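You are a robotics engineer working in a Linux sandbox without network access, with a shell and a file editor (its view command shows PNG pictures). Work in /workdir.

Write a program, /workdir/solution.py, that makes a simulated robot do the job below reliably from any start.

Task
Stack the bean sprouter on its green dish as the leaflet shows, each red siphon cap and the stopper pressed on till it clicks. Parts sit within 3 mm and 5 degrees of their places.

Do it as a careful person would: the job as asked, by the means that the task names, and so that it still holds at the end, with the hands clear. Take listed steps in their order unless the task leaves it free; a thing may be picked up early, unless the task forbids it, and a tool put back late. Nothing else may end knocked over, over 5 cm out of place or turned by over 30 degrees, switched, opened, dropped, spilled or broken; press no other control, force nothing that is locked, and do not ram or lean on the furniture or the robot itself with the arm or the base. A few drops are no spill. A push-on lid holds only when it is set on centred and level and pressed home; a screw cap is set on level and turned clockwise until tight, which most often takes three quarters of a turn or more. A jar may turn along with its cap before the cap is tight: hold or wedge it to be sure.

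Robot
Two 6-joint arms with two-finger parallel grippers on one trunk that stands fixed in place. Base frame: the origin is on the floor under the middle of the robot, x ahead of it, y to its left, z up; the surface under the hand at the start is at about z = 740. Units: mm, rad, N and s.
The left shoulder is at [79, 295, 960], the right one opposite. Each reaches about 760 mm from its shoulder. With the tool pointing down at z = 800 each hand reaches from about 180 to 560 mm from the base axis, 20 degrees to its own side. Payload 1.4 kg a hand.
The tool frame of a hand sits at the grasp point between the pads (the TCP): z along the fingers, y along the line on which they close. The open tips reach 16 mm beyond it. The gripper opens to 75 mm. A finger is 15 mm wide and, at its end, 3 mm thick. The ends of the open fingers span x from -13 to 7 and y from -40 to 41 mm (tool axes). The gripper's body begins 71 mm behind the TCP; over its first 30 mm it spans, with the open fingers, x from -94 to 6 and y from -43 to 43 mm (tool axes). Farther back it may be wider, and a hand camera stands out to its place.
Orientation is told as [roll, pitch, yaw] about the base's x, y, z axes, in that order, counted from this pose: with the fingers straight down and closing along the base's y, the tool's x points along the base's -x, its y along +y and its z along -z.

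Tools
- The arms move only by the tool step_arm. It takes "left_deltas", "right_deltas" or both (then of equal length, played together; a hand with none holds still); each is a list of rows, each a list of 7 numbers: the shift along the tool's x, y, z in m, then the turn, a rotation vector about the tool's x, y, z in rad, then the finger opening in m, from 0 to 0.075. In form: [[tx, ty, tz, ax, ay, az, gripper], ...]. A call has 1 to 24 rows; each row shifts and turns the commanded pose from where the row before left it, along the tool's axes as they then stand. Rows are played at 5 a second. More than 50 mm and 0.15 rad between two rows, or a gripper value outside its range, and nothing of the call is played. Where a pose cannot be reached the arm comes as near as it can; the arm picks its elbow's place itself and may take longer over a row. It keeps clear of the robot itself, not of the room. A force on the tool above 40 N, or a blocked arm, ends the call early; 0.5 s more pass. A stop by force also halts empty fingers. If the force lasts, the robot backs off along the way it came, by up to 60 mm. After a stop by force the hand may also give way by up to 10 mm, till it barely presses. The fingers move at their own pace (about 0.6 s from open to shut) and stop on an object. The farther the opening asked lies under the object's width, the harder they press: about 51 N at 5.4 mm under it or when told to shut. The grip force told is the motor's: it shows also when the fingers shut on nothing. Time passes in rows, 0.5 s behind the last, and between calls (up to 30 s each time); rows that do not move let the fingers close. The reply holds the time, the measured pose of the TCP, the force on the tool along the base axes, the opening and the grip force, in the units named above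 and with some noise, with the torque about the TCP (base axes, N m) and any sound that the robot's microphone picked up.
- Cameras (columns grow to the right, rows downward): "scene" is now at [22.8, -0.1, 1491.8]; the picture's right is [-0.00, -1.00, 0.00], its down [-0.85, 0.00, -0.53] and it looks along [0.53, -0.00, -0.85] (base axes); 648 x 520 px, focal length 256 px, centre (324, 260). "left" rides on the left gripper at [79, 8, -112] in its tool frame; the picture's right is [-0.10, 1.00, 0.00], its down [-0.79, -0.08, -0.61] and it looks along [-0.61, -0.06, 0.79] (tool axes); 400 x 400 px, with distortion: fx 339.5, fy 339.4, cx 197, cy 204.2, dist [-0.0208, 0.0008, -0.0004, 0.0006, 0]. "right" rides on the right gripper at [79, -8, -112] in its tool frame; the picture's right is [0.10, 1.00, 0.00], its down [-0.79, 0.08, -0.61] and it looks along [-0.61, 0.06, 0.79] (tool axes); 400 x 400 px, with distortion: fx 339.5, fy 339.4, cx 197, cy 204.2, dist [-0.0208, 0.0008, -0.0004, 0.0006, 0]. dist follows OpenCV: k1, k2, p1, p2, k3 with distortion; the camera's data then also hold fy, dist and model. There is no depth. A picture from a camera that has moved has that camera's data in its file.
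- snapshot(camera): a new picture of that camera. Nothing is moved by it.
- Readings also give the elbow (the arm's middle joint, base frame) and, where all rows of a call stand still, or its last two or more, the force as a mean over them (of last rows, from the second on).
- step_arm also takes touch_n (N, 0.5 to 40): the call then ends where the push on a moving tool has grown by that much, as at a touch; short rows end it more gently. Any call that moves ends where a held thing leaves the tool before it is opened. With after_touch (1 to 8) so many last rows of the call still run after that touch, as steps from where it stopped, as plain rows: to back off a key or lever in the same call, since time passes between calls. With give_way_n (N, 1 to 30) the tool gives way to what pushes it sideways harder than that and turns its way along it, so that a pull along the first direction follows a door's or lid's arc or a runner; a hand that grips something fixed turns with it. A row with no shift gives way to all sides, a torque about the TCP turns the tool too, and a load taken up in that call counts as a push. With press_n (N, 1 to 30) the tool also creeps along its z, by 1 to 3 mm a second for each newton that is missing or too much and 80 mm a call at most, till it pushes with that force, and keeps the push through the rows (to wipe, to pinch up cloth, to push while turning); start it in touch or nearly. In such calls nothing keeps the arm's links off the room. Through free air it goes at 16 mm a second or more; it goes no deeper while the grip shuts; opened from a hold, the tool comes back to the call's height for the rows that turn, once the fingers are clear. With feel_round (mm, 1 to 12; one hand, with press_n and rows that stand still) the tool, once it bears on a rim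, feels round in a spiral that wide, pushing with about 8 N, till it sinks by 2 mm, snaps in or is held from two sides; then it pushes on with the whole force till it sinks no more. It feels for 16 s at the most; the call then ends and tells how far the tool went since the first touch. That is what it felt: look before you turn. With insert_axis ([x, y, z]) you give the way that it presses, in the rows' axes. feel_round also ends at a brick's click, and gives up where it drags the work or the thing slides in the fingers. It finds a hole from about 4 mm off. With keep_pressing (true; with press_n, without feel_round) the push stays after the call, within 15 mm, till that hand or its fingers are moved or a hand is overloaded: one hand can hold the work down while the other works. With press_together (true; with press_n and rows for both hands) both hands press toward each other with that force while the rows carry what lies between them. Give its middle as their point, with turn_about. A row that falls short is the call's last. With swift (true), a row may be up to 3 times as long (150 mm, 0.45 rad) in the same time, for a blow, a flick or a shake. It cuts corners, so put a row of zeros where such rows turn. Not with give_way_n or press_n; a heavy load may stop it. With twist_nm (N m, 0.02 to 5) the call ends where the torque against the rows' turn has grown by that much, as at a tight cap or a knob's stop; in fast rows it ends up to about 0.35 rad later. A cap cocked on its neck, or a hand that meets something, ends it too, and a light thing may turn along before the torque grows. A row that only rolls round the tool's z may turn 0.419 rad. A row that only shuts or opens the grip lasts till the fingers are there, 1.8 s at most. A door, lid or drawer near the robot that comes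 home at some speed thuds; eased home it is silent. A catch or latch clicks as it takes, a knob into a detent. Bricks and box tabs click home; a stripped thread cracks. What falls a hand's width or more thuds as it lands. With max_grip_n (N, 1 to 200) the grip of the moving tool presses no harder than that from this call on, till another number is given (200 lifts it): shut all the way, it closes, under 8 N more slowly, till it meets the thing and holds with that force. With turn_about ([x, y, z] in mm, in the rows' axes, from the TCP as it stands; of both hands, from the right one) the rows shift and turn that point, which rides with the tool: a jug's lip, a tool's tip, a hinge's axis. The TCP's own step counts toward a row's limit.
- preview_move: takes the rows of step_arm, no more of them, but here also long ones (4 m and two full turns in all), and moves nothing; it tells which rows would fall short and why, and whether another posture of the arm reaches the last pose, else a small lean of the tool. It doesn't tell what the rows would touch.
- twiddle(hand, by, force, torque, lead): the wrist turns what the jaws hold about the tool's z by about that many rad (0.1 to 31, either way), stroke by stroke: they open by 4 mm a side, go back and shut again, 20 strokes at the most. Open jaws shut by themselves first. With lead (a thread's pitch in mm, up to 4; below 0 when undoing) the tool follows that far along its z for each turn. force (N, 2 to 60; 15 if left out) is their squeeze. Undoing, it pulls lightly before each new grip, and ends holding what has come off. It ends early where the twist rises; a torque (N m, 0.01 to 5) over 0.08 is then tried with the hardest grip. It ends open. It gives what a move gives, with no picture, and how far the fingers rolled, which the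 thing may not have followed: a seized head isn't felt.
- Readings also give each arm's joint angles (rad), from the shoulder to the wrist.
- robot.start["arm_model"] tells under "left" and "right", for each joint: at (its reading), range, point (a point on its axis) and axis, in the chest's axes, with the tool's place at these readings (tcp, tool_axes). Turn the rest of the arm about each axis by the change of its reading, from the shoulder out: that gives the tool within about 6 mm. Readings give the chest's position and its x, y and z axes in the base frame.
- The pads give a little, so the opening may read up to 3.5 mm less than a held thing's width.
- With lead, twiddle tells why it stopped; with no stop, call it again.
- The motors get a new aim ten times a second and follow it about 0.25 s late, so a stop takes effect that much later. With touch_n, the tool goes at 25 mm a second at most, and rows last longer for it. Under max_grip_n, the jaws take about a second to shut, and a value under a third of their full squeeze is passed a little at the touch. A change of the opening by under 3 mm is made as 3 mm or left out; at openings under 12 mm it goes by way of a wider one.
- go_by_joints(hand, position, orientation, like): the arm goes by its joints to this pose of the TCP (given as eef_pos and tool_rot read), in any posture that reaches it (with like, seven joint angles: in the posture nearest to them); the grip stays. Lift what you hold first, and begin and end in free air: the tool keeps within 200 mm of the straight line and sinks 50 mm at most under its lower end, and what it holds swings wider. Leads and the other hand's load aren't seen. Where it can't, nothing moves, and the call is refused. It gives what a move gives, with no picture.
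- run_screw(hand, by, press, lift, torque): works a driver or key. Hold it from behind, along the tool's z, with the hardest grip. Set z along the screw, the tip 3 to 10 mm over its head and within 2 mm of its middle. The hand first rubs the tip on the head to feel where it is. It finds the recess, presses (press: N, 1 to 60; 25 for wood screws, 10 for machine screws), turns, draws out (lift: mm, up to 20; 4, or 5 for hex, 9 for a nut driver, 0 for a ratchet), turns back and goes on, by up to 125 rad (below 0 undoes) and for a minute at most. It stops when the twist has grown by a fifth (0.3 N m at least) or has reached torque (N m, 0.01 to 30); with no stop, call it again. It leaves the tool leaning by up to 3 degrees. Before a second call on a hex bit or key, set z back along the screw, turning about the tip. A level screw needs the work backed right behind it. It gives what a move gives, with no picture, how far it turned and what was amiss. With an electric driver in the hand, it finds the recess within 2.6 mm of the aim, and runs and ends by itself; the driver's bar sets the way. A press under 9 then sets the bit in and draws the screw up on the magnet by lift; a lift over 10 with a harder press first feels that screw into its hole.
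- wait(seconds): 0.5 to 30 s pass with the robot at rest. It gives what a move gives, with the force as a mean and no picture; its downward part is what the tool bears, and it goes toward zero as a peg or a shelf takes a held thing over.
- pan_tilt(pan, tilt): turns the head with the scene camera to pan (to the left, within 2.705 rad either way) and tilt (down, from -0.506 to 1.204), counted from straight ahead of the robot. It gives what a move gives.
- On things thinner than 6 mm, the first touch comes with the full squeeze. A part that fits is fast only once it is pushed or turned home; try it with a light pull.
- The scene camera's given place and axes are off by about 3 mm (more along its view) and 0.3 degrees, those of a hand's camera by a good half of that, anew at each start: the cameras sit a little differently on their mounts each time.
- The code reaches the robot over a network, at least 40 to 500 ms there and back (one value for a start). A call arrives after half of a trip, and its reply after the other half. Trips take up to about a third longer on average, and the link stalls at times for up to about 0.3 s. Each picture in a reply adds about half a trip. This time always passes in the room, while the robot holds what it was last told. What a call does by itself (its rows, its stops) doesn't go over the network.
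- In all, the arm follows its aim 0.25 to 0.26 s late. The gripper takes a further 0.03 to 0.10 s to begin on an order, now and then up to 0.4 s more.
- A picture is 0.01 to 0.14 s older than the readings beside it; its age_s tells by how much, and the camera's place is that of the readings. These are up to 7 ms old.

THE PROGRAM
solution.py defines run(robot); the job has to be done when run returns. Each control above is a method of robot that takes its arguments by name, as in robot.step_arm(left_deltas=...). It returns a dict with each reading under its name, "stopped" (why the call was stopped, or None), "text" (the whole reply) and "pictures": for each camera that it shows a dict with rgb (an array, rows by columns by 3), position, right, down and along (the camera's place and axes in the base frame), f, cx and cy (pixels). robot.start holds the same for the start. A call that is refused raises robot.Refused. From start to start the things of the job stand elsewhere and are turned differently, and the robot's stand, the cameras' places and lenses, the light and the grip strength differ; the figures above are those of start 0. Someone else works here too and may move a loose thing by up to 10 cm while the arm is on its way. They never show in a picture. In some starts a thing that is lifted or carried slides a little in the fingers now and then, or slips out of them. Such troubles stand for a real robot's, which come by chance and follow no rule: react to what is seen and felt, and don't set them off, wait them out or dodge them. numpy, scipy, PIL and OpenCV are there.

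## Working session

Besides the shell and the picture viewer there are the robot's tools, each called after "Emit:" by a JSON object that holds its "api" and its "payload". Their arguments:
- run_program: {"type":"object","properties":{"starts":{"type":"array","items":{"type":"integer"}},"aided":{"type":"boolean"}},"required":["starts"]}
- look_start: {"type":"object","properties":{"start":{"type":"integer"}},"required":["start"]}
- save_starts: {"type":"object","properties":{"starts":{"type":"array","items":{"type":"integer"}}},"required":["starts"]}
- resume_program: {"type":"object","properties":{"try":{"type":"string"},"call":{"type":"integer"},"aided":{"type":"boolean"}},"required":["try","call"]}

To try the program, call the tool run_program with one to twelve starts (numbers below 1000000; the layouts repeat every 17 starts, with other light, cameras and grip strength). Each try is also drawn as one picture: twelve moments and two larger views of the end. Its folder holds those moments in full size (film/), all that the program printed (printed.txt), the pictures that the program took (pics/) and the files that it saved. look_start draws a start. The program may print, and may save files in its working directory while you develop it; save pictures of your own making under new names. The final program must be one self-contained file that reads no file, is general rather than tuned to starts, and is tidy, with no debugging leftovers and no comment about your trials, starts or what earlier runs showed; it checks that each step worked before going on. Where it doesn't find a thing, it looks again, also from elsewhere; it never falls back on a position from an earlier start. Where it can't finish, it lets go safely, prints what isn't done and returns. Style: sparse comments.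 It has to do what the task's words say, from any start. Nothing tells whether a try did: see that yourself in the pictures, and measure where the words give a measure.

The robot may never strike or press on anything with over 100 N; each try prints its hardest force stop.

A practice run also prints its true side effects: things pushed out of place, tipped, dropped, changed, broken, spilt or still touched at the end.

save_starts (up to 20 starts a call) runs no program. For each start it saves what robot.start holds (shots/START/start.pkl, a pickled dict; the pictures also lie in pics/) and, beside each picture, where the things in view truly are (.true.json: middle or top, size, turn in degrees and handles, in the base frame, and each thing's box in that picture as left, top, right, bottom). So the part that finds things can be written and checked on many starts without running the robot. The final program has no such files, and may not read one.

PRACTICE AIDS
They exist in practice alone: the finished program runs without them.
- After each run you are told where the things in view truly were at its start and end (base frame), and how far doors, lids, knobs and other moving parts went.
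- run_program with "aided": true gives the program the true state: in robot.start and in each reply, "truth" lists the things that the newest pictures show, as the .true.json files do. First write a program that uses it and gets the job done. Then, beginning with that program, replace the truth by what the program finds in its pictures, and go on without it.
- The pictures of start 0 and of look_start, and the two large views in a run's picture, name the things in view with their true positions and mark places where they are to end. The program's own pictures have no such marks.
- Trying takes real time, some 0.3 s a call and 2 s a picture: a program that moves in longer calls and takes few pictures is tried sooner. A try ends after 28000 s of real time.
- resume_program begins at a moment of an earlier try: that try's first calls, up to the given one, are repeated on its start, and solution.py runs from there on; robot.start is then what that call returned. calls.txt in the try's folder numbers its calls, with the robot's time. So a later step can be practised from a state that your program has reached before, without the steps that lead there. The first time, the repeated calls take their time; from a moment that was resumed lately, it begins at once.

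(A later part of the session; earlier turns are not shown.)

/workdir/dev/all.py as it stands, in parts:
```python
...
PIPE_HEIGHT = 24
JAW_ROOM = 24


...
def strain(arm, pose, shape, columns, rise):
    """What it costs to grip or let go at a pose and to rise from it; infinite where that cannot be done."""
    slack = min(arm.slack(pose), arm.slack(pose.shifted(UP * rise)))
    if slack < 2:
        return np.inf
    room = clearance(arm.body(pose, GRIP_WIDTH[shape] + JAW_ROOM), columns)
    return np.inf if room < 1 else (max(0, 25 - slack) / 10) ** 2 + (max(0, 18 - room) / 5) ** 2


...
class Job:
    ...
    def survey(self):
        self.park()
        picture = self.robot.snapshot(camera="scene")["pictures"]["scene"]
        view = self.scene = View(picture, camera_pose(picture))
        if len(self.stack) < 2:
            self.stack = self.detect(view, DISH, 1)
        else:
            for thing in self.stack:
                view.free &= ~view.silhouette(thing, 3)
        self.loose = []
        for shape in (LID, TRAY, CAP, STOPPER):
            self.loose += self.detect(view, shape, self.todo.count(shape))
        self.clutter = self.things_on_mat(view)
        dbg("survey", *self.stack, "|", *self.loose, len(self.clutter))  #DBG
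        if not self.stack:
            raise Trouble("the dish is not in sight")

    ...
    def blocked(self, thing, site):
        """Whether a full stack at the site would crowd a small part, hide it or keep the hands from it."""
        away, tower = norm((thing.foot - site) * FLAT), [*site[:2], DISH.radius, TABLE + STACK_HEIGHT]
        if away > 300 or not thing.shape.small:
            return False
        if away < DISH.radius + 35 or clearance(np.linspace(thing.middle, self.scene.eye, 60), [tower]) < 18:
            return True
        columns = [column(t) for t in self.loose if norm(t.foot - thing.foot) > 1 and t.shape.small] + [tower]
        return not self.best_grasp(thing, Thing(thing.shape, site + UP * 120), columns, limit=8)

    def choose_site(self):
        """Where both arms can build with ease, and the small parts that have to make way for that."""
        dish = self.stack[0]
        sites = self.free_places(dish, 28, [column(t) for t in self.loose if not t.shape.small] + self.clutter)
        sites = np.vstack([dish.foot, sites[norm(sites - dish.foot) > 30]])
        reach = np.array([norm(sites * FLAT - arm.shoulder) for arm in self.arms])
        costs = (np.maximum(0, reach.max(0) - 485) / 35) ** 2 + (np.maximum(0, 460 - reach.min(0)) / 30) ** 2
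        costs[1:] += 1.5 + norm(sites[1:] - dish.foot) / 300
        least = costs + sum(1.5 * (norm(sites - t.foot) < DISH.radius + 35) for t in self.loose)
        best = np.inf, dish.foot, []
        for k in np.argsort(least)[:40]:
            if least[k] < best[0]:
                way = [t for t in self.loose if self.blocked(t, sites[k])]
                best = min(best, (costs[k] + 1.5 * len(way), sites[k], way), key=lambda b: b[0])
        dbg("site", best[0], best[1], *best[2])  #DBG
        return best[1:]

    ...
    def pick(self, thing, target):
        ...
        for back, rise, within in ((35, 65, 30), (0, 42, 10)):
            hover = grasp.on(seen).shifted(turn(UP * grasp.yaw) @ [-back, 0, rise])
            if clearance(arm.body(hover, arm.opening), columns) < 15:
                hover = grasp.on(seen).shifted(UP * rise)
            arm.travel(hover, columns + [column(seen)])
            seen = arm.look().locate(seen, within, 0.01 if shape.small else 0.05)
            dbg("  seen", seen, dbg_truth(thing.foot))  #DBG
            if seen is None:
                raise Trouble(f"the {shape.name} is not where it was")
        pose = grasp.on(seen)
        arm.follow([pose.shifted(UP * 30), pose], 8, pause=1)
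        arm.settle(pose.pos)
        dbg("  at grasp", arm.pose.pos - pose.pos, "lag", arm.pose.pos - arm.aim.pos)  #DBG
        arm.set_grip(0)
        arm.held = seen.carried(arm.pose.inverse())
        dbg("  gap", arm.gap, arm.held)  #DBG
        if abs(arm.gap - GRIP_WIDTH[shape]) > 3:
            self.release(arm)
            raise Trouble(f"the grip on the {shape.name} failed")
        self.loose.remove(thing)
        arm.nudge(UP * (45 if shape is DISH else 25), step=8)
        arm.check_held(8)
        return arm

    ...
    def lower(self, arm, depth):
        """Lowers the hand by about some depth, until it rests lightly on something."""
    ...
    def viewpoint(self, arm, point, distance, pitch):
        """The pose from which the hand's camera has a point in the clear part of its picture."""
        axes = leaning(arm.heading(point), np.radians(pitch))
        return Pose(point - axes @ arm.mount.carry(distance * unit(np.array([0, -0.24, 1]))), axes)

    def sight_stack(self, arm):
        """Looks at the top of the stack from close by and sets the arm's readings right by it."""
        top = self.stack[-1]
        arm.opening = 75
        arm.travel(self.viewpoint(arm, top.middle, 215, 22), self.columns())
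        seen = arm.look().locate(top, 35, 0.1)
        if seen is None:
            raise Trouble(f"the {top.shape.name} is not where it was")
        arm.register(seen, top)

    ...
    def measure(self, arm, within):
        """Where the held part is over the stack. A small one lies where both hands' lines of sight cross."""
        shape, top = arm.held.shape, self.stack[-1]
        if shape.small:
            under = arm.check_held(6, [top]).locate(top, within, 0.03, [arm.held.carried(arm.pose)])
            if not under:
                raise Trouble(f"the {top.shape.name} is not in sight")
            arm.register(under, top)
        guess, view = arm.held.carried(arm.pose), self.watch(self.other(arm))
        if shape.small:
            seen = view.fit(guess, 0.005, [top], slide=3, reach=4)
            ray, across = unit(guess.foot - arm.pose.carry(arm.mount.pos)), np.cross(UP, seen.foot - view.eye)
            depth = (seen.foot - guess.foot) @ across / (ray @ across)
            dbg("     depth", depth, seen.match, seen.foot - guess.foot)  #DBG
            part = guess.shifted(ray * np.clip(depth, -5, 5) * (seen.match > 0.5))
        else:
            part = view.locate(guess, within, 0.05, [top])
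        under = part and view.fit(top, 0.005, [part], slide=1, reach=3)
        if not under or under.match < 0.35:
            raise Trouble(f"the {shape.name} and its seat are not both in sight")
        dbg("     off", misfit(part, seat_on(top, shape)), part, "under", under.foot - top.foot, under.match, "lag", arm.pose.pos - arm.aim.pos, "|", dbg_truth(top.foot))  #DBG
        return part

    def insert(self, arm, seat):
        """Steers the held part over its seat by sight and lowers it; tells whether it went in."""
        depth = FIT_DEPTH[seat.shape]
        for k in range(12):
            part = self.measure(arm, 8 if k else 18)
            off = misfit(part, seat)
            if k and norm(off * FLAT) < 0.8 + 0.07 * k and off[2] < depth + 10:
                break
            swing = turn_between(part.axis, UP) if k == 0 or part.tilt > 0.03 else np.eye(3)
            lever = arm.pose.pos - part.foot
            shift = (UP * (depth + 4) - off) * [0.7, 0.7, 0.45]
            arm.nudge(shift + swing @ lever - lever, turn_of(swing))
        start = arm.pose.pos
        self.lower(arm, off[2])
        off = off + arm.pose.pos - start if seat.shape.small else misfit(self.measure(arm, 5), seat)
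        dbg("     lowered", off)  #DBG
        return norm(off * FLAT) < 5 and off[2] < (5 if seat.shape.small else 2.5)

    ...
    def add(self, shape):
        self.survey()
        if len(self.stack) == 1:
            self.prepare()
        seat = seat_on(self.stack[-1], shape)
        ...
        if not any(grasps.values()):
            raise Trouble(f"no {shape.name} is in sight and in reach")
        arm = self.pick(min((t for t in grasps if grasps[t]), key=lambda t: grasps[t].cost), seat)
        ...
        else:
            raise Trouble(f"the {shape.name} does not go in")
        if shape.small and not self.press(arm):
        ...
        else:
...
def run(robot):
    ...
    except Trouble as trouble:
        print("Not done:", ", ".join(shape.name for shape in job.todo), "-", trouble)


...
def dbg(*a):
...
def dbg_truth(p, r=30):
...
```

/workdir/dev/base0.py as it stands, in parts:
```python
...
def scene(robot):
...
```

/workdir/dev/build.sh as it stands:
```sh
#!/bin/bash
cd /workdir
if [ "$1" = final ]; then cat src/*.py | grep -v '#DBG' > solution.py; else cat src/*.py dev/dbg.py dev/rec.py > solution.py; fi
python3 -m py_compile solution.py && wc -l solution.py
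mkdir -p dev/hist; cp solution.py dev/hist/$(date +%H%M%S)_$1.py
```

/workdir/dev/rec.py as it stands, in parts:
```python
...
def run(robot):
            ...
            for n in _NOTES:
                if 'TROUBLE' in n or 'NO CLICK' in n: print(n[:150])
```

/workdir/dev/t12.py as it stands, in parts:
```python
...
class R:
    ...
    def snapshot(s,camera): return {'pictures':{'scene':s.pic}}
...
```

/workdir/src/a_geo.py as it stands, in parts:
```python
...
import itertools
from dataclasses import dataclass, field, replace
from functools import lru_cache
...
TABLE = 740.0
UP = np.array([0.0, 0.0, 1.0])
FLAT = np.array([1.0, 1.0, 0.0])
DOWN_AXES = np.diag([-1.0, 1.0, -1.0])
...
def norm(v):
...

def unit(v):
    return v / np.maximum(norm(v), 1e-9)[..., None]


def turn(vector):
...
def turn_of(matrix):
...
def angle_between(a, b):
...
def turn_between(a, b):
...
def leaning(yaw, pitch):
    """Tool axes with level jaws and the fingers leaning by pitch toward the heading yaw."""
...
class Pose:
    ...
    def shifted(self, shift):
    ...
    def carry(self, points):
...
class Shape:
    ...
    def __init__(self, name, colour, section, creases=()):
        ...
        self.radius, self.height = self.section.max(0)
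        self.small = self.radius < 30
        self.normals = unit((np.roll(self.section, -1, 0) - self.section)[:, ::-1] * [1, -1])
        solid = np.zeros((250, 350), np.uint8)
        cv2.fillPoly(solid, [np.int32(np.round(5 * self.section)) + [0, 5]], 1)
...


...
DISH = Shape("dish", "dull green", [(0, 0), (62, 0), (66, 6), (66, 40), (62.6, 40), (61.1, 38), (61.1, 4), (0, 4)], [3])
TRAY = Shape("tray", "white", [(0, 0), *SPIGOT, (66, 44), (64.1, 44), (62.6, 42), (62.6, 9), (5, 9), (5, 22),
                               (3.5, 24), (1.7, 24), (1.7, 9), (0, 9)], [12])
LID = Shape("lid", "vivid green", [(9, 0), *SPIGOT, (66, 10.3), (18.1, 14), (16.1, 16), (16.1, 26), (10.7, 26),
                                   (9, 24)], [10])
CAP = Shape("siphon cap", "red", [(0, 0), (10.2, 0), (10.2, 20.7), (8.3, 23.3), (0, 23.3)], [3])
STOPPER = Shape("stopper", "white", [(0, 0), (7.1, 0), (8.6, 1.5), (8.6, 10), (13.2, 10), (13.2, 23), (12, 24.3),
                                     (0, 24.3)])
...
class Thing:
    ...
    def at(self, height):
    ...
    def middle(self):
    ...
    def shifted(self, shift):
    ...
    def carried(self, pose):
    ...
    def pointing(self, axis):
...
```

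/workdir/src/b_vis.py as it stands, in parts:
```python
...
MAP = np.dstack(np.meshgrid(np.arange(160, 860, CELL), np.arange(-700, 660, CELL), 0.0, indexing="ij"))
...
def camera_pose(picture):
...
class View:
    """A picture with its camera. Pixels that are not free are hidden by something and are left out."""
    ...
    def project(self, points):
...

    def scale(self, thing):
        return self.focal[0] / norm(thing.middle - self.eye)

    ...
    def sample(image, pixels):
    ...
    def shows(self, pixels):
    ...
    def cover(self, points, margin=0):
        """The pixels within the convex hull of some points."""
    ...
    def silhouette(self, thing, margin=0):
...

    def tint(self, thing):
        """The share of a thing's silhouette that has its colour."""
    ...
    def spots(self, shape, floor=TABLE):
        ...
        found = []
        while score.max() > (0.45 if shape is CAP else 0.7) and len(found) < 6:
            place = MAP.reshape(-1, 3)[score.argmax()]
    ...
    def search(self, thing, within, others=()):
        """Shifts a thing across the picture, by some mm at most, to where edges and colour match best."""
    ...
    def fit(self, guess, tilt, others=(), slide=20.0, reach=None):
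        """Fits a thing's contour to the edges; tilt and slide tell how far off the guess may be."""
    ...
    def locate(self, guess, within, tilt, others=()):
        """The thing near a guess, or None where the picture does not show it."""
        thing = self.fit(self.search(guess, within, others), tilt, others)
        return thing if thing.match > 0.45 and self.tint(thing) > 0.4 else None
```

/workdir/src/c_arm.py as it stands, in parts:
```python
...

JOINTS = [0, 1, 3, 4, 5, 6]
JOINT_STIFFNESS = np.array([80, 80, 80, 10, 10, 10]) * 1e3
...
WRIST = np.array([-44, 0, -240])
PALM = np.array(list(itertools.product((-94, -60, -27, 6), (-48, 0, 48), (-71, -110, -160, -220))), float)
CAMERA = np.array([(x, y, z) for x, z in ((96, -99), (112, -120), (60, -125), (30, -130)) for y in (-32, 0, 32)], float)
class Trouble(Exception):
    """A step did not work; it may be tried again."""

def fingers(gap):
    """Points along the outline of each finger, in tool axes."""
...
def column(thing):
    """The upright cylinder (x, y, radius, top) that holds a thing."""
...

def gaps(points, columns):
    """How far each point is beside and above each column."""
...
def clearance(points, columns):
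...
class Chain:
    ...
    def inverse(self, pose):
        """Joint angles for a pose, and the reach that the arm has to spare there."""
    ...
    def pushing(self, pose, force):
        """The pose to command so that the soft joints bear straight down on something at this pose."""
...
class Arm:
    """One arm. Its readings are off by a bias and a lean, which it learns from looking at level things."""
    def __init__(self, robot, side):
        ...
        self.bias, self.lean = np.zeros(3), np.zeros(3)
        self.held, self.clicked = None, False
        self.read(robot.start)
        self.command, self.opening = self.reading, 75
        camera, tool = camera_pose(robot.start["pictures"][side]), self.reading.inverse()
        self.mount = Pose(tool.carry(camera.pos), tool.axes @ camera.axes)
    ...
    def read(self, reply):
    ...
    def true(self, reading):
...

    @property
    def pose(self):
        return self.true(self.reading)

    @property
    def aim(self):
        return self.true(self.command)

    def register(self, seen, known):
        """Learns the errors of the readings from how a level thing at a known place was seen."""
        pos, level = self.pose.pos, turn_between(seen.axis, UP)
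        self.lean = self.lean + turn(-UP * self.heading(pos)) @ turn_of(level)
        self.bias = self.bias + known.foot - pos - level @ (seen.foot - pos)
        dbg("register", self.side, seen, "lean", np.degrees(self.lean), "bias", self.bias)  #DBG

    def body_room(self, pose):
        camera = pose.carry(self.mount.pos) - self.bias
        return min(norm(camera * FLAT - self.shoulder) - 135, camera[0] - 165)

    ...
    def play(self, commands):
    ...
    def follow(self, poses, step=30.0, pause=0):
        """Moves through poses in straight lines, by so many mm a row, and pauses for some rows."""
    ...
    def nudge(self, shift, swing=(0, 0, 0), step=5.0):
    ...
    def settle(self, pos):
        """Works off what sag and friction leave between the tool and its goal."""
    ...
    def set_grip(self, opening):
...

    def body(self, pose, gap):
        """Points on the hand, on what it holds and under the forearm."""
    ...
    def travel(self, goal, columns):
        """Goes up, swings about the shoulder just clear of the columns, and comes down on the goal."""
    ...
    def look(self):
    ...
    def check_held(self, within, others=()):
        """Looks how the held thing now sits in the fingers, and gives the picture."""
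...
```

View /workdir/m0.png

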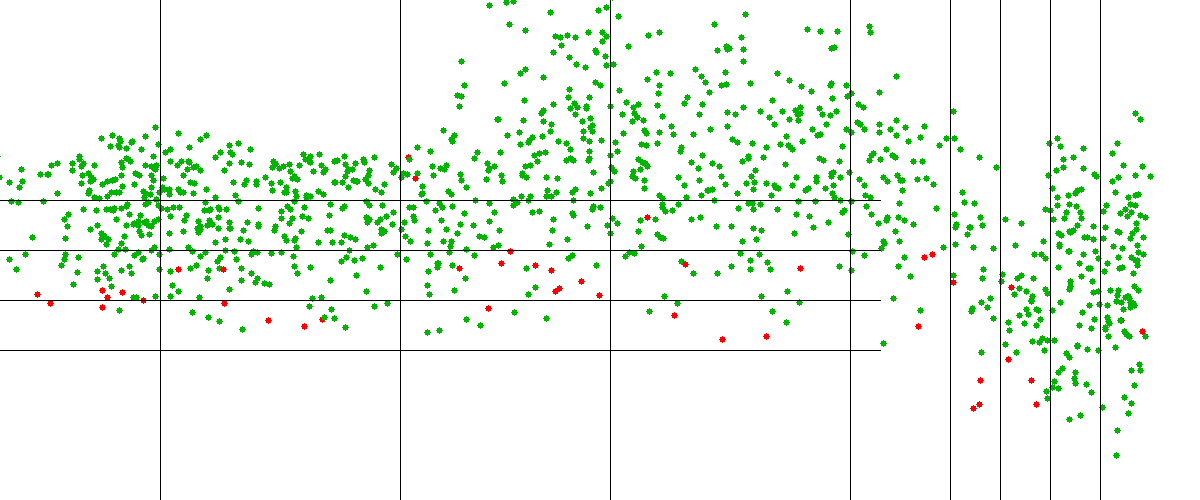

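```bash
cd /workdir && cp -r src dev/src_v1 && python3 - <<'E'
p='src/a_geo.py'; s=open(p).read()
s=s.replace('''    @property
    def half_height(self):''','''    @property
    def toppled(self):
        return self.tilt > 0.9

    @property
    def bottom(self):
        return self.middle[2] - self.half_height

    @property
    def half_height(self):''')
s=s.replace('''def unit(v):''','''def apart(a, b):
    return norm((a - b) * FLAT)


def unit(v):''')
open(p,'w').write(s)

p='src/b_vis.py'; s=open(p).read()
s=s.replace("return thing if thing.match > 0.45 and self.tint(thing) > 0.4 else None\n",'''return thing if thing.match > 0.35 and self.tint(thing) > 0.25 else None

    def examine(self, guess, within):
        """Like locate, for a thing that may have tilted or toppled."""
        small = guess.shape.small
        best = self.locate(guess, within, 0.01 if small and not guess.toppled else 0.05)
        bar = best.match + 0.1 if best else 0.55
        if bar < 0.82:
            for tilt, heading in itertools.product([np.pi / 2] if small else [0.15, 0.35], np.arange(10) * np.pi / 5):
                thing = self.locate(guess.pointing(turn(UP * heading) @ turn([0, tilt, 0]) @ UP), within, 0.15)
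                if thing and thing.match > bar:
                    best, bar = thing, thing.match
        return best
''')
open(p,'w').write(s)

p='src/c_arm.py'; s=open(p).read()
s=s.replace('''def fingers(gap):''','''class Unseen(Trouble):
    """A picture does not show a thing where it was expected."""


def fingers(gap):''')
s=s.replace('''def gaps(points, columns):''','''def relief(thing):
    """Columns for the wall or knob of a big part, for reaching what lies in or on it."""
    top = thing.foot[2] + thing.shape.height
    if thing.shape is LID:
        return [[*thing.foot[:2], 16, top]]
    return [[*(thing.foot + turn(UP * a)[0] * 82)[:2], 20, top] for a in np.arange(32) * np.pi / 16]


def gaps(points, columns):''')
s=s.replace('''        return min(norm(camera * FLAT - self.shoulder) - 135, camera[0] - 165)''','''        trunk = np.interp(camera[2], (900, 1000), (188, 165))
        return min(apart(camera, self.shoulder) - 135, camera[0] - trunk, pose.carry(WRIST)[0] - 140)''')
s=s.replace('''        self.held, self.clicked = None, False
''','''        self.held, self.clicked, self.registered = None, False, False
''')
s=s.replace('''        self.bias = self.bias + known.foot - pos - level @ (seen.foot - pos)
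''','''        self.bias = self.bias + known.foot - pos - level @ (seen.foot - pos)
        self.registered = True
''')
s=s.replace('''        dbg("register", self.side, seen, "lean", np.degrees(self.lean), "bias", self.bias)  #DBG
''','')
s=s.replace('''    def body(self, pose, gap):''','''    def lower(self, depth):
        """Lowers the hand by about some depth, until it rests lightly on something."""
        goal = self.chain.pushing(self.command.shifted(-UP * depth), 1.2)
        for _ in range(12):
            self.follow([self.true(goal)], 3, pause=1)
            if self.reading.pos[2] - self.command.pos[2] > 6.5:
                return
            goal = self.chain.pushing(self.command.shifted(-UP), 0.5)
        raise Trouble(f"the {self.side} hand felt nothing under it")

    def release(self):
        """Takes the strain off, lets go and draws the hand up."""
        self.held = None
        self.follow([self.pose], 5, pause=1)
        self.set_grip(self.gap + JAW_ROOM)
        self.nudge(UP * 45, step=10)

    def press(self):
        """Bears down and eases off, harder each time, until a click is heard."""
        rest, self.clicked = self.reading, False
        for peak in (20, 25, 30):
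            forces = [*np.linspace(3, peak, 13), peak, peak, *np.linspace(peak, 1.5, 9)]
            with suppress(Trouble):
                self.play([self.chain.pushing(rest, force) for force in forces])
            dbg("     press", peak, self.force, self.reading.pos - rest.pos, self.clicked)  #DBG
            if self.clicked:
                return
            if not self.held or norm(self.reading.pos - rest.pos) > 8:
                break
        raise Trouble("no click was heard")

    def body(self, pose, gap):''')
s=s.replace("JOINTS = [","JAW_ROOM = 24\nJOINTS = [")
open(p,'w').write(s)
p='src/a_geo.py'; s=open(p).read()
s=s.replace("from dataclasses","from contextlib import suppress\nfrom dataclasses")
open(p,'w').write(s)
E
cat > src/d_job.py <<'E'

# The job

ORDER = [TRAY, CAP, TRAY, CAP, TRAY, CAP, LID, STOPPER]
STACK_HEIGHT = 172
PIPE_HEIGHT = 24
GRIP_HEIGHT = {DISH: 32, TRAY: 36, LID: 34.5, CAP: 26.5, STOPPER: 34}
GRIP_RADIUS = {DISH: 64, TRAY: 64.5, LID: 0, CAP: 0, STOPPER: 0}
GRIP_WIDTH = {DISH: 4.6, TRAY: 4.4, LID: 31.7, CAP: 19.7, STOPPER: 25}
FIT_DEPTH = {TRAY: 6.8, LID: 6.8, CAP: 17, STOPPER: 10}


@dataclass(eq=False)
class Grasp:
    """How an arm takes a thing, and the spin of the hand from facing outward when it puts it down."""
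    arm: Arm
    yaw: float
    pitch: float
    spin: float
    cost: float

    def on(self, thing):
        shape, axes, back = thing.shape, leaning(self.yaw, self.pitch), 12 * np.sin(self.pitch)
        if thing.toppled:
            under = thing.at(0.7 * shape.height) * FLAT + UP * thing.bottom
            return Pose(under + turn(UP * self.yaw) @ [-back, 0, 23], axes)
        reach = turn(UP * self.yaw) @ [-back, self.arm.sign * GRIP_RADIUS[shape], GRIP_HEIGHT[shape]]
        tilt = turn_between(UP, thing.axis)
        return Pose(thing.foot + tilt @ reach, tilt @ axes)


def strain(arm, pose, shape, columns, rise):
    """What it costs to grip or let go at a pose and to rise from it; infinite where that cannot be done."""
    slack = min(arm.slack(pose), arm.slack(pose.shifted(UP * rise)))
    if slack < 2:
        return np.inf
    room = clearance(arm.body(pose, GRIP_WIDTH[shape] + JAW_ROOM), columns)
    return np.inf if room < 1 else (max(0, 25 - slack) / 10) ** 2 + (max(0, 18 - room) / 5) ** 2


def levelling(axis):
    """Tool axes that bring an axis in the hand as near upright as a hand on the table can."""
    swing = turn_of(turn_between(DOWN_AXES @ axis, UP))
    return turn(np.clip(swing, [-0.6, -0.85, 0], [0.6, 0.66, 0])) @ DOWN_AXES


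def placing(arm, held, place, spin=0.0):
    """The tool pose that stands a held thing on a place."""
    pos, level = place, levelling(held.axis)
    for _ in range(3):
        axes = turn(UP * (arm.heading(pos) + spin)) @ level
        thing = held.carried(Pose(np.zeros(3), axes))
        pos = place - thing.middle * FLAT - UP * thing.bottom
    return Pose(pos, axes)


def seat_on(under, shape):
    mouth = PIPE_HEIGHT if shape is CAP else under.shape.height
    return Thing(shape, under.at(mouth - FIT_DEPTH[shape]))


def viewpoint(arm, point, distance, pitch):
    """The pose from which the hand's camera has a point in the clear part of its picture."""
    axes = leaning(arm.heading(point), np.radians(pitch))
    return Pose(point - axes @ arm.mount.carry(distance * unit(np.array([0, -0.24, 1]))), axes)


def astray(thing):
    return thing.tilt > 0.1 or thing.bottom > TABLE + 20


class Bench:
    """What stands where on the table, and what the arms can do about it."""

    def __init__(self, robot):
        self.robot = robot
        self.arms = [Arm(robot, "left"), Arm(robot, "right")]
        self.todo = list(ORDER)
        self.stack, self.loose, self.clutter = [], [], []
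        self.ground, self.misses, self.bad_grasps = [], [], []
        self.scene = None

    def other(self, arm):
        return self.arms[arm is self.arms[0]]

    def columns(self, without=None):
        return [column(t) for t in self.loose + self.stack if t is not without] + self.clutter

    def obstacles(self, thing):
        """The columns round a thing; of a big part that carries it, only what stands up beside it."""
        columns = list(self.clutter)
        for t in self.loose + self.stack:
            if t is thing:
                continue
            if t.shape.small or apart(t.middle, thing.middle) > t.shape.radius:
                columns.append(column(t))
            elif thing.shape.small:
                columns += relief(t)
        return columns

    def park(self, *arms):
        for arm in arms:
            if norm(arm.aim.pos - arm.rest.pos) > 40:
                arm.travel(arm.rest, self.columns())

    def overview(self):
        picture = self.robot.snapshot(camera="scene")["pictures"]["scene"]
        self.scene = View(picture, camera_pose(picture))
        return self.scene

    def survey(self):
        """Finds the stack and all loose parts, with the hands' cameras where the head's does not show them."""
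        self.park(*self.arms)
        view = self.overview()
        self.find_stack(view)
        tilted, self.loose = [t for t in self.loose if t.tilt > 0.1], []
        for shape in (LID, TRAY, CAP, STOPPER):
            for thing in self.detect(view, shape, self.todo.count(shape)):
                known = [t for t in tilted if t.shape is shape and apart(t.middle, thing.middle) < 20]
                self.loose.append(known[0] if known else thing)
        self.clutter = self.things_on_mat(view)
        if self.missing():
            self.look_around()
        dbg("survey", *self.stack[:1], "|", *self.loose, len(self.clutter))  #DBG
        if not self.stack:
            raise Trouble("the dish is not in sight")

    def missing(self):
        shapes = [t.shape for t in self.loose]
        wanted = [shape for shape in (LID, TRAY, CAP, STOPPER) if shapes.count(shape) < self.todo.count(shape)]
        return wanted if self.stack else [DISH, *wanted]

    def find_stack(self, view):
        if len(self.stack) < 2:
            known, self.stack = self.stack, []
            self.stack = self.detect(view, DISH, 1) or known
            return
        top = self.stack[-1]
        for within in (10, 115):
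            clear = view.without(self.loose)
            seen = clear.fit(clear.search(top, within), 0.01, slide=5, reach=3)
            shift = view.at_height(seen.middle, top.middle[2]) - top.middle
            dbg("  stack", within, seen.match, shift)  #DBG
            if seen.match > 0.5 and view.tint(seen) > 0.5:
                self.stack = [t.shifted(shift * (norm(shift) > 12)) for t in self.stack]
                return

    def candidates(self, view, shape):
        """Spots that may be a part not yet found. Red is sought within the loose parts, too."""
        clear = view.without(self.stack + [t for t in self.loose if shape is not CAP or t.shape.small])
        spots = clear.spots(shape)
        for spot in spots:
            spot.match -= 0.1 * sum(t.shape is shape and apart(t.middle, spot.middle) < 15 for t in self.misses)
        return sorted((s for s in spots if s.match > shape.contrast), key=lambda s: -s.match)

    def detect(self, view, shape, count):
        found = []
        for spot in self.candidates(view, shape) if count else []:
            seen = spot if shape.small else view.fit(view.search(spot, 14), 0.02, slide=5, reach=3)
            thing = spot.shifted(view.at_height(seen.middle, spot.middle[2]) - spot.middle)
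            if (shape.small or spot.match * seen.match > 0.55) and len(found) < count:
                found.append(thing)
        return found

    def things_on_mat(self, view):
        pixels = view.project(MAP + UP * TABLE)
        mat = ndimage.binary_opening(view.sample(view.colours["blue"], pixels) > 0.5, iterations=4)
        hull = np.zeros(mat.shape, np.uint8)
        if mat.any():
            cv2.fillConvexPoly(hull, cv2.convexHull(cv2.findNonZero(np.uint8(mat))), 1)
        taken = (hull > 0) & ~mat & view.without(self.stack + self.loose).shows(pixels)
        taken = ndimage.binary_opening(taken, iterations=5)
        return [[x, y, 10, TABLE + 80] for x, y, _ in MAP[::8, ::8][taken[::8, ::8]]]

    def look_around(self):
        dbg("LOOK AROUND", [s.name for s in self.missing()])  #DBG
        for arm in self.arms:
            arm.opening = 75
            if self.stack and self.missing():
                self.look_on_stack(arm)
            for heading in np.radians([-60, -30, 0]) * arm.sign:
                if self.missing():
                    pos = arm.shoulder + turn(UP * heading) @ [330, 0, TABLE + 240]
                    arm.travel(Pose(pos, leaning(heading, 0.1)), self.columns())
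                    self.look_on_table(arm.look())
            self.park(arm)

    def look_on_table(self, view):
        for shape in self.missing():
            for spot in self.candidates(view, shape):
                thing = shape in self.missing() and view.examine(spot, 25)
                dbg("   try", spot, thing)  #DBG
                if thing and thing.match > 0.55 and (shape.small or abs(thing.bottom - TABLE - 15) < 35):
                    if shape.small:
                        thing = spot
                    if all(t.shape is not shape or apart(t.middle, thing.middle) > 25 for t in self.loose + self.stack):
                        (self.stack if shape is DISH else self.loose).append(thing)

    def look_on_stack(self, arm):
        top = self.stack[-1]
        arm.travel(viewpoint(arm, top.at(top.shape.height), 280, 5), self.columns())
        view = arm.look()
        for shape in self.missing():
            if shape.small:
                spots = [s for s in view.spots(shape, top.foot[2] + 8) if apart(s.foot, top.foot) < top.shape.radius]
                fitted = top.shape is TRAY and self.todo[0] is not CAP
                things = [view.examine(s, 15) for s in spots if not fitted or apart(s.foot, top.foot) > 15]
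            else:
                things = [view.examine(seat_on(top, shape), 60)]
            dbg("   on stack", *things)  #DBG
            floor = top.foot[2] + (-15 if shape.small else 20)
            self.loose += [t for t in things if t and t.match > 0.55 and t.foot[2] > floor][:1]

    def best_grasp(self, thing, place, columns, limit=np.inf):
        """The easiest grasp from which a thing can also be stood on a place, or None."""
        options = []
        for arm in self.arms:
            heading = arm.heading(thing.foot)
            twists = np.radians(np.arange(-100, 101, 10))
            if abs(thing.axis[2]) < 0.6:
                twists = (np.arctan2(*thing.axis[1::-1]) - heading + [0, np.pi]) % (2 * np.pi) - np.pi
            tried = [g for g, pos in self.bad_grasps if g.arm is arm and apart(pos, thing.middle) < 25]
            for twist, pitch in itertools.product(twists, np.radians(np.arange(-35 if astray(thing) else 0, 46, 5))):
                yaw = heading + twist
                cost = twist ** 2 + (4 * pitch - 1) ** 2 + apart(thing.foot, arm.shoulder) / 1000
                cost += 3 * sum(abs(g.yaw - yaw) < 0.3 and abs(g.pitch - pitch) < 0.15 for g in tried)
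                if thing.toppled:
                    axis = thing.axis @ leaning(yaw, pitch)
                    cost += 30 * angle_between(levelling(axis) @ axis, UP)
                for spin in (0, -1.5, 1.5) if thing.toppled else (0,):
                    options.append(Grasp(arm, yaw, pitch, spin, cost + abs(spin)))
        best, around = None, [c for c in columns if norm(c[:2] - place[:2]) > 20 and c[3] > place[2] + 5]
        for grasp in sorted(options, key=lambda g: g.cost):
            if grasp.cost >= limit:
                break
            pose = grasp.on(thing)
            grasp.cost += strain(grasp.arm, pose, thing.shape, columns, 70)
            if grasp.cost < limit:
                end = placing(grasp.arm, thing.carried(pose.inverse()), place, grasp.spin)
                grasp.cost += strain(grasp.arm, end, thing.shape, around, 40)
            if grasp.cost < limit:
                best, limit = grasp, grasp.cost
        return best

    def free_places(self, room, columns):
        """Places amid those where parts have stood, and so on the table, that are clear of the columns."""
        self.ground += [t.foot[:2] for t in self.loose + self.stack]
        span = cv2.convexHull(np.float32(self.ground))
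        places = MAP[::6, ::6].reshape(-1, 3) + UP * TABLE
        places = places[[cv2.pointPolygonTest(span, tuple(p[:2]), False) > 0 for p in places]]
        return places[gaps(places, columns)[0].min(1, initial=999) > room]

    def blocked(self, thing, site):
        """Whether a full stack at the site would crowd a small part, hide it or keep the hands from it."""
        away, tower = apart(thing.foot, site), [*site[:2], DISH.radius, TABLE + STACK_HEIGHT]
        if away > 300 or not thing.shape.small:
            return False
        if away < DISH.radius + 35 or clearance(np.linspace(thing.middle, self.scene.eye, 60), [tower]) < 18:
            return True
        columns = [column(t) for t in self.loose if t is not thing and t.shape.small]
        unhindered = self.best_grasp(thing, site + UP * 120, columns)
        limit = max(5.5, unhindered.cost + 1) if unhindered else 5.5
        return not self.best_grasp(thing, site + UP * 120, [*columns, tower], limit)

    def choose_site(self):
        """Where both arms can build with ease, and the small parts that have to make way for that."""
        dish = self.stack[0].foot
        sites = self.free_places(DISH.radius + 28, [column(t) for t in self.loose if not t.shape.small] + self.clutter)
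        sites = np.vstack([dish, sites[apart(sites, dish) > 30]])
        reach = np.array([apart(sites, arm.shoulder) for arm in self.arms])
        costs = (np.maximum(0, reach.max(0) - 485) / 35) ** 2 + (np.maximum(0, 460 - reach.min(0)) / 22) ** 2
        costs[1:] += 2 + apart(sites[1:], dish) / 300
        least = costs + sum(1.5 * (apart(sites, t.foot) < DISH.radius + 35) for t in self.loose)
        best = np.inf, dish, []
        for k in np.argsort(least)[:40]:
            if least[k] < best[0]:
                way = [t for t in self.loose if self.blocked(t, sites[k])]
                best = min(best, (costs[k] + 1.5 * len(way), sites[k], way), key=lambda b: b[0])
        dbg("site", best[0], best[1], *best[2])  #DBG
        return best[1:]

    def spare_places(self, thing, site):
        """Handy places where a thing is out of the way of a stack at the site, the nearest first."""
        radius = thing.shape.radius
        places = self.free_places(radius + (32 if thing.shape.small else 15), self.columns(thing))
        places = places[apart(places, site) > DISH.radius + radius + (50 if thing.shape.small else 15)]
        reach = np.min([apart(places, arm.shoulder) for arm in self.arms], 0)
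        places = places[np.argsort(apart(places, thing.foot) + 2 * abs(reach - 400))][:300:4]
        return (place for place in places if not self.blocked(Thing(thing.shape, place), site))


class Job(Bench):
    def __init__(self, robot):
        super().__init__(robot)
        self.frame = self.origin = None
        self.dish_moves = 0

    def pick(self, thing, grasp):
        """Homes in on a thing by the hand's camera, grips it and lifts it."""
        arm, shape, seen = grasp.arm, thing.shape, thing
        dbg("PICK", thing, arm.side, np.degrees([grasp.yaw - arm.heading(thing.foot), grasp.pitch, grasp.spin]), grasp.cost)  #DBG
        self.bad_grasps.append((grasp, thing.middle))
        arm.opening = GRIP_WIDTH[shape] + JAW_ROOM
        for back, rise, within in ((35, 65, 30), (0, 42, 10)):
            columns = [*self.columns(thing), column(seen)]
            hover = grasp.on(seen).shifted(turn(UP * grasp.yaw) @ [-back, 0, rise])
            if clearance(arm.body(hover, arm.opening), columns) < 15 or arm.slack(hover) < 0:
                hover = grasp.on(seen).shifted(UP * rise)
            arm.travel(hover, columns)
            seen = arm.look().examine(seen, within)
            dbg("  seen", seen, dbg_truth(thing.foot))  #DBG
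            if seen is None:
                self.misses.append(thing)
                raise Unseen(f"the {shape.name} is not where it was")
            if angle_between(seen.axis, thing.axis) > (0.5 if shape.small else 0.15):
                thing.foot, thing.axis = seen.foot + (thing.middle - seen.middle) * FLAT, seen.axis
                raise Trouble(f"the {shape.name} does not stand as expected")
        pose = grasp.on(seen)
        arm.follow([pose.shifted(UP * 30), pose], 8, pause=1)
        arm.settle(pose.pos)
        dbg("  at grasp", arm.pose.pos - pose.pos, "lag", arm.pose.pos - arm.aim.pos)  #DBG
        if norm(arm.pose.pos - pose.pos) < 6:
            arm.set_grip(0)
        dbg("  gap", arm.gap)  #DBG
        if abs(arm.gap - GRIP_WIDTH[shape]) > 2.5:
            arm.release()
            raise Trouble(f"the grip on the {shape.name} failed")
        self.bad_grasps.pop()
        arm.held, self.origin = seen.carried(arm.pose.inverse()), arm.pose
        (self.stack if shape is DISH else self.loose).remove(thing)
        arm.nudge(UP * (45 if shape is DISH else 25), step=8)
        arm.check_held(8)

    def put_down(self, arm, pose):
        rise = 50 if arm.held.shape is DISH else 25
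        dbg("PUT", arm.held.carried(pose))  #DBG
        arm.travel(pose.shifted(UP * rise), self.columns())
        arm.nudge((pose.pos - arm.pose.pos) * FLAT)
        arm.lower(rise)
        dbg("  down at", arm.pose.pos - pose.pos, "lag", arm.pose.pos - arm.aim.pos)  #DBG
        thing = Thing(arm.held.shape, arm.held.carried(arm.pose).middle * FLAT + UP * TABLE)
        (self.stack if thing.shape is DISH else self.loose).append(thing)
        arm.release()

    def move(self, thing, places, tries=1):
        """Stands a thing on the best of the first few places that a hand can bring it to, if there is one."""
        columns = self.obstacles(thing)
        plans = ((self.best_grasp(thing, place, columns), place) for place in itertools.islice(places, 20))
        plans = list(itertools.islice((plan for plan in plans if plan[0]), tries))
        if plans:
            grasp, place = min(plans, key=lambda plan: plan[0].cost)
            self.pick(thing, grasp)
            self.put_down(grasp.arm, placing(grasp.arm, grasp.arm.held, place, grasp.spin))
        return bool(plans)

    def move_aside(self, thing, site):
        return self.move(thing, self.spare_places(thing, site), 8 if thing.toppled else 1)

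    def free_hands(self):
        """Stands whatever a hand still holds on the table, or else puts it back where it came from."""
        for arm in self.arms:
            if arm.held:
                arm.follow([arm.pose.shifted(UP * 25)], 8, pause=1)
                self.park(self.other(arm))
                places = self.spare_places(arm.held.carried(self.origin), self.stack[0].foot) if self.stack else []
                poses = (placing(arm, arm.held, place) for place in places)
                good = (pose for pose in poses if strain(arm, pose, arm.held.shape, self.columns(), 40) < 8)
                self.put_down(arm, next(good, self.origin))

    def prepare(self):
        """Makes one move toward a dish that both hands can work on; tells whether one was needed."""
        site, way = self.choose_site()
        if any(self.move_aside(thing, site) for thing in way):
            return True
        crowded = any(apart(thing.foot, site) < DISH.radius + 25 for thing in way)
        if apart(site, self.stack[0].foot) < 1 or crowded or self.dish_moves >= 3:
            return False
        self.dish_moves += 1
        return self.move(self.stack[0], [site])

    def sight_stack(self, arm, point, distance, pitch):
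        top, arm.opening = self.stack[-1], 75
        arm.travel(viewpoint(arm, point, distance, pitch), self.columns())
        seen = arm.look().locate(top, 35, 0.05 if arm.registered else 0.1)
        dbg("  sees", arm.side, seen, np.degrees(arm.lean), arm.bias)  #DBG
        if seen is None or seen.tilt > 0.2 or abs(seen.foot[2] - top.foot[2]) > 25:
            raise Unseen(f"the {top.shape.name} is not where it was")
        return seen

    def post(self, watcher):
        """Brings a hand to where its camera has the whole stack in view."""
        top = self.stack[-1]
        seen = self.sight_stack(watcher, 0.6 * top.middle + 0.4 * self.stack[0].middle, 320 + 8 * len(self.stack), 28)
        level = turn_between(seen.axis, UP)
        self.frame = Pose(top.foot - level @ seen.foot, level)

    def watch(self, arm):
        """The posted hand's picture of what an arm is doing, with that arm left out."""
        view = self.other(arm).look()
        view.eye, view.axes = self.frame.carry(view.eye), self.frame.axes @ view.axes
        for part in (*fingers(arm.gap), PALM, CAMERA):
            view.free &= ~view.cover(arm.pose.carry(part), 2)
        return view

    def measure(self, arm, within):
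        """Where the held part is over the stack. A small one lies where both hands' lines of sight cross."""
        shape, top = arm.held.shape, self.stack[-1]
        if shape.small:
            under = arm.check_held(6, [top]).locate(top, within, 0.03, [arm.held.carried(arm.pose)])
            if not under:
                raise Unseen(f"the {top.shape.name} is not where it was")
            arm.register(under, top)
        guess, view = arm.held.carried(arm.pose), self.watch(arm)
        if shape.small:
            seen = view.fit(guess, 0.005, [top], slide=3, reach=4)
            ray, across = unit(guess.foot - arm.pose.carry(arm.mount.pos)), np.cross(UP, seen.foot - view.eye)
            depth = (seen.foot - guess.foot) @ across / (ray @ across)
            dbg("     depth", depth, seen.match, seen.foot - guess.foot)  #DBG
            return guess.shifted(ray * np.clip(depth, -5, 5) * (seen.match > 0.5))
        part = view.locate(guess, within, 0.05, [top])
        if not part or view.fit(top, 0.005, [part], slide=1, reach=3).match < 0.3:
            raise Unseen(f"the {shape.name} and its seat are not both in sight")
        arm.bias = arm.bias + part.foot - guess.foot
        return part

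    def stand_aside(self, arm, hover):
        """Takes the held part out of the other hand's way, and out of its view."""
        if (arm.pose.pos - self.stack[0].foot)[1] * arm.sign < 200:
            aside = turn(UP * 0.35 * arm.sign)
            arm.travel(Pose(arm.shoulder + aside @ (hover.pos - arm.shoulder), aside @ hover.axes), self.columns())

    def insert(self, arm, seat):
        """Steers the held part over its seat by sight and lowers it; tells whether it went in."""
        depth = FIT_DEPTH[seat.shape]
        for k in range(12):
            part = self.measure(arm, 8 if k else 20)
            off = part.foot - seat.foot
            dbg("     off", off, part, "lag", arm.pose.pos - arm.aim.pos, "|", dbg_truth(self.stack[-1].foot))  #DBG
            if k and apart(part.foot, seat.foot) < 0.8 + 0.07 * k and off[2] < depth + 10:
                break
            swing = turn_between(part.axis, UP) if k == 0 or part.tilt > 0.03 else np.eye(3)
            lever = arm.pose.pos - part.foot
            shift = (UP * (depth + 4) - off) * [0.7, 0.7, 0.45]
            arm.nudge(shift + swing @ lever - lever, turn_of(swing))
        start = arm.pose.pos
        arm.lower(off[2])
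        off = off + arm.pose.pos - start
        dbg("     lowered", off, "lag", arm.pose.pos - arm.aim.pos)  #DBG
        return norm(off * FLAT) < 6 and off[2] < 5

    def mount(self, arm):
        """Fits the held part on the stack and checks that it sits."""
        shape, watcher = arm.held.shape, self.other(arm)
        for _ in range(4):
            seat = seat_on(self.stack[-1], shape)
            hover = placing(arm, arm.held, seat.at(FIT_DEPTH[shape] + 24))
            try:
                self.stand_aside(arm, hover)
                self.post(watcher)
                arm.travel(hover, self.columns())
                if not shape.small:
                    arm.check_held(12)
                if self.insert(arm, seat):
                    break
                dbg("RETRY insert")  #DBG
                arm.follow([arm.pose.shifted(UP * 25)], 8, pause=1)
            except Unseen:
                dbg("RETRY unseen")  #DBG
                self.stand_aside(arm, hover)
                self.park(watcher)
                self.find_stack(self.overview())
        else:
            raise Trouble(f"the {shape.name} does not go in")
        if shape.small:
            arm.press()
            self.origin = arm.pose
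            self.todo.pop(0)
            arm.release()
            return
        self.loose.append(seat)
        arm.release()
        view = self.watch(arm)
        part = view.locate(seat, 8, 0.05, self.stack[-1:])
        dbg("  after", part and (part.foot - seat.foot, norm(np.cross(part.foot - seat.foot, unit(seat.foot - view.eye)))), part, dbg_truth(self.stack[-1].foot))  #DBG
        if not part or part.tilt > 0.035 or norm(np.cross(part.foot - seat.foot, unit(seat.foot - view.eye))) > 2.8:
            raise Trouble(f"the {shape.name} does not sit flat")
        self.stack.append(self.loose.pop())
        self.todo.pop(0)

    def advance(self):
        """Looks at the table and makes the next move."""
        self.survey()
        site, shape = self.stack[0].foot, self.todo[0]
        odd = [t for t in self.loose if astray(t) and (t.toppled or t.shape is not shape)]
        if any(self.move_aside(thing, site) for thing in odd) or len(self.stack) == 1 and self.prepare():
            return
        for arm in self.arms:
            if not arm.registered:
                arm.register(self.sight_stack(arm, self.stack[-1].middle, 215, 22), self.stack[-1])
                self.park(arm)
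        seat, parts = seat_on(self.stack[-1], shape).foot, [t for t in self.loose if t.shape is shape]
        plans = [(t, self.best_grasp(t, seat, self.obstacles(t))) for t in parts]
        plans = sorted((plan for plan in plans if plan[1]), key=lambda plan: (not astray(plan[0]), plan[1].cost))
        if plans:
            self.pick(*plans[0])
            self.mount(plans[0][1].arm)
            return
        for part, thing in itertools.product(parts, self.loose):
            columns = [c for c in self.obstacles(part) if c != column(thing)]
            if (thing is part or self.best_grasp(part, seat, columns)) and self.move_aside(thing, site):
                return
        raise Trouble(f"no {shape.name} is in sight and in reach")

    def shear(self):
        """How far the lid is off the middle of the dish, taken across each hand's line of sight."""
        acrosses, offsets = [], []
        for arm in self.arms:
            self.post(arm)
            view = self.watch(self.other(arm))
            dish = view.fit(self.stack[0], 0.0001, self.stack[1:], reach=6)
            acrosses.append(unit(np.cross(UP, dish.foot - view.eye))[:2])
            offsets.append((self.stack[0].foot - dish.foot)[:2] @ acrosses[-1] * (dish.match > 0.35))
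            dbg("     dish", dish)  #DBG
        dbg("SHEAR", np.linalg.solve(acrosses, offsets), dbg_truth(self.stack[0].foot))  #DBG
        return np.append(np.linalg.solve(acrosses, offsets), 0)

    def straighten(self):
        """The play between the trays adds up, so the lid is drawn over the middle of the dish by its stopper."""
        for _ in range(3):
            shear = self.shear()
            if norm(shear) < 1.7:
                return
            lid, stopper = self.stack[-1], seat_on(self.stack[-1], STOPPER)
            grasp = self.best_grasp(stopper, stopper.foot, [])
            arm = grasp.arm
            self.post(self.other(arm))
            arm.opening = GRIP_WIDTH[STOPPER] + JAW_ROOM
            arm.travel(grasp.on(stopper).shifted(UP * 40), [*self.columns(), column(stopper)])
            for rise in (12, 0):
                seen = arm.look().locate(lid, 20, 0.03, [stopper])
                if not seen:
                    raise Unseen("the lid is not where it was")
                arm.register(seen, lid)
                arm.follow([grasp.on(stopper).shifted(UP * rise)], 8, pause=1)
            arm.settle(grasp.on(stopper).pos)
            arm.set_grip(0)
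            for k in range(8):
                view = self.watch(arm)
                off = shear + view.at_height(view.fit(lid, 0.002, reach=6).foot, lid.foot[2]) - lid.foot
                dbg("     shear", off, "lag", arm.pose.pos - arm.aim.pos, dbg_truth(self.stack[0].foot))  #DBG
                if not 0.7 + 0.1 * k < norm(off) < 8:
                    break
                arm.nudge(-0.6 * off)
            arm.set_grip(arm.gap + JAW_ROOM)
            arm.nudge(UP * 45, step=10)

    def build(self):
        setbacks = 0
        while self.todo:
            left = len(self.todo)
            try:
                self.free_hands()
                self.advance()
                reason = "the parts could not be arranged"
            except Trouble as trouble:
                reason = str(trouble)
                dbg("TROUBLE", trouble)  #DBG
            setbacks = 0 if len(self.todo) < left else setbacks + 1
            if setbacks > 12:
                raise Trouble(reason)
        self.clutter.append(column(seat_on(self.stack[-1], STOPPER)))
        self.straighten()

    def withdraw(self):
        with suppress(Trouble):
            self.free_hands()
        for arm in self.arms:
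            with suppress(Trouble):
                if arm.opening == 0:
                    arm.release()
                self.park(arm)


def run(robot):
    job = Job(robot)
    try:
        job.build()
    except (Trouble, robot.Refused) as trouble:
        print("Not done:", ", ".join(shape.name for shape in job.todo) or "centring the lid", "-", trouble)
    job.withdraw()
E
python3 - <<'E'
p='/workdir/src/b_vis.py'; s=open(p).read()
s=s.replace('''    def scale(self, thing):''','''    def at_height(self, point, z):
        """The point at a given height on the line of sight through another."""
        return self.eye + (point - self.eye) * (z - self.eye[2]) / (point - self.eye)[2]

    def scale(self, thing):''')
s=s.replace('''    def tint(self, thing):''','''    def without(self, things):
        view = copy(self)
        for thing in things:
            view.free = view.free & ~self.silhouette(thing, 1 + 3 * self.scale(thing))
        return view

    def tint(self, thing):''')
s=s.replace("(0.45 if shape is CAP else 0.7)","shape.contrast")
open(p,'w').write(s)
p='/workdir/src/a_geo.py'; s=open(p).read()
s=s.replace("from dataclasses","from copy import copy\nfrom dataclasses")
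s=s.replace("        self.small = self.radius < 30\n","        self.small = self.radius < 30\n        self.contrast = 0.45 if colour == \"red\" else 0.7\n")
open(p,'w').write(s)
p='/workdir/dev/rec.py'; s=open(p).read()
s=s.replace("if 'TROUBLE' in n or 'NO CLICK' in n:","if 'TROUBLE' in n or 'RETRY' in n or 'LOOK AROUND' in n:")
open(p,'w').write(s)
E
dev/build.sh
```

```text
1329 solution.py
```

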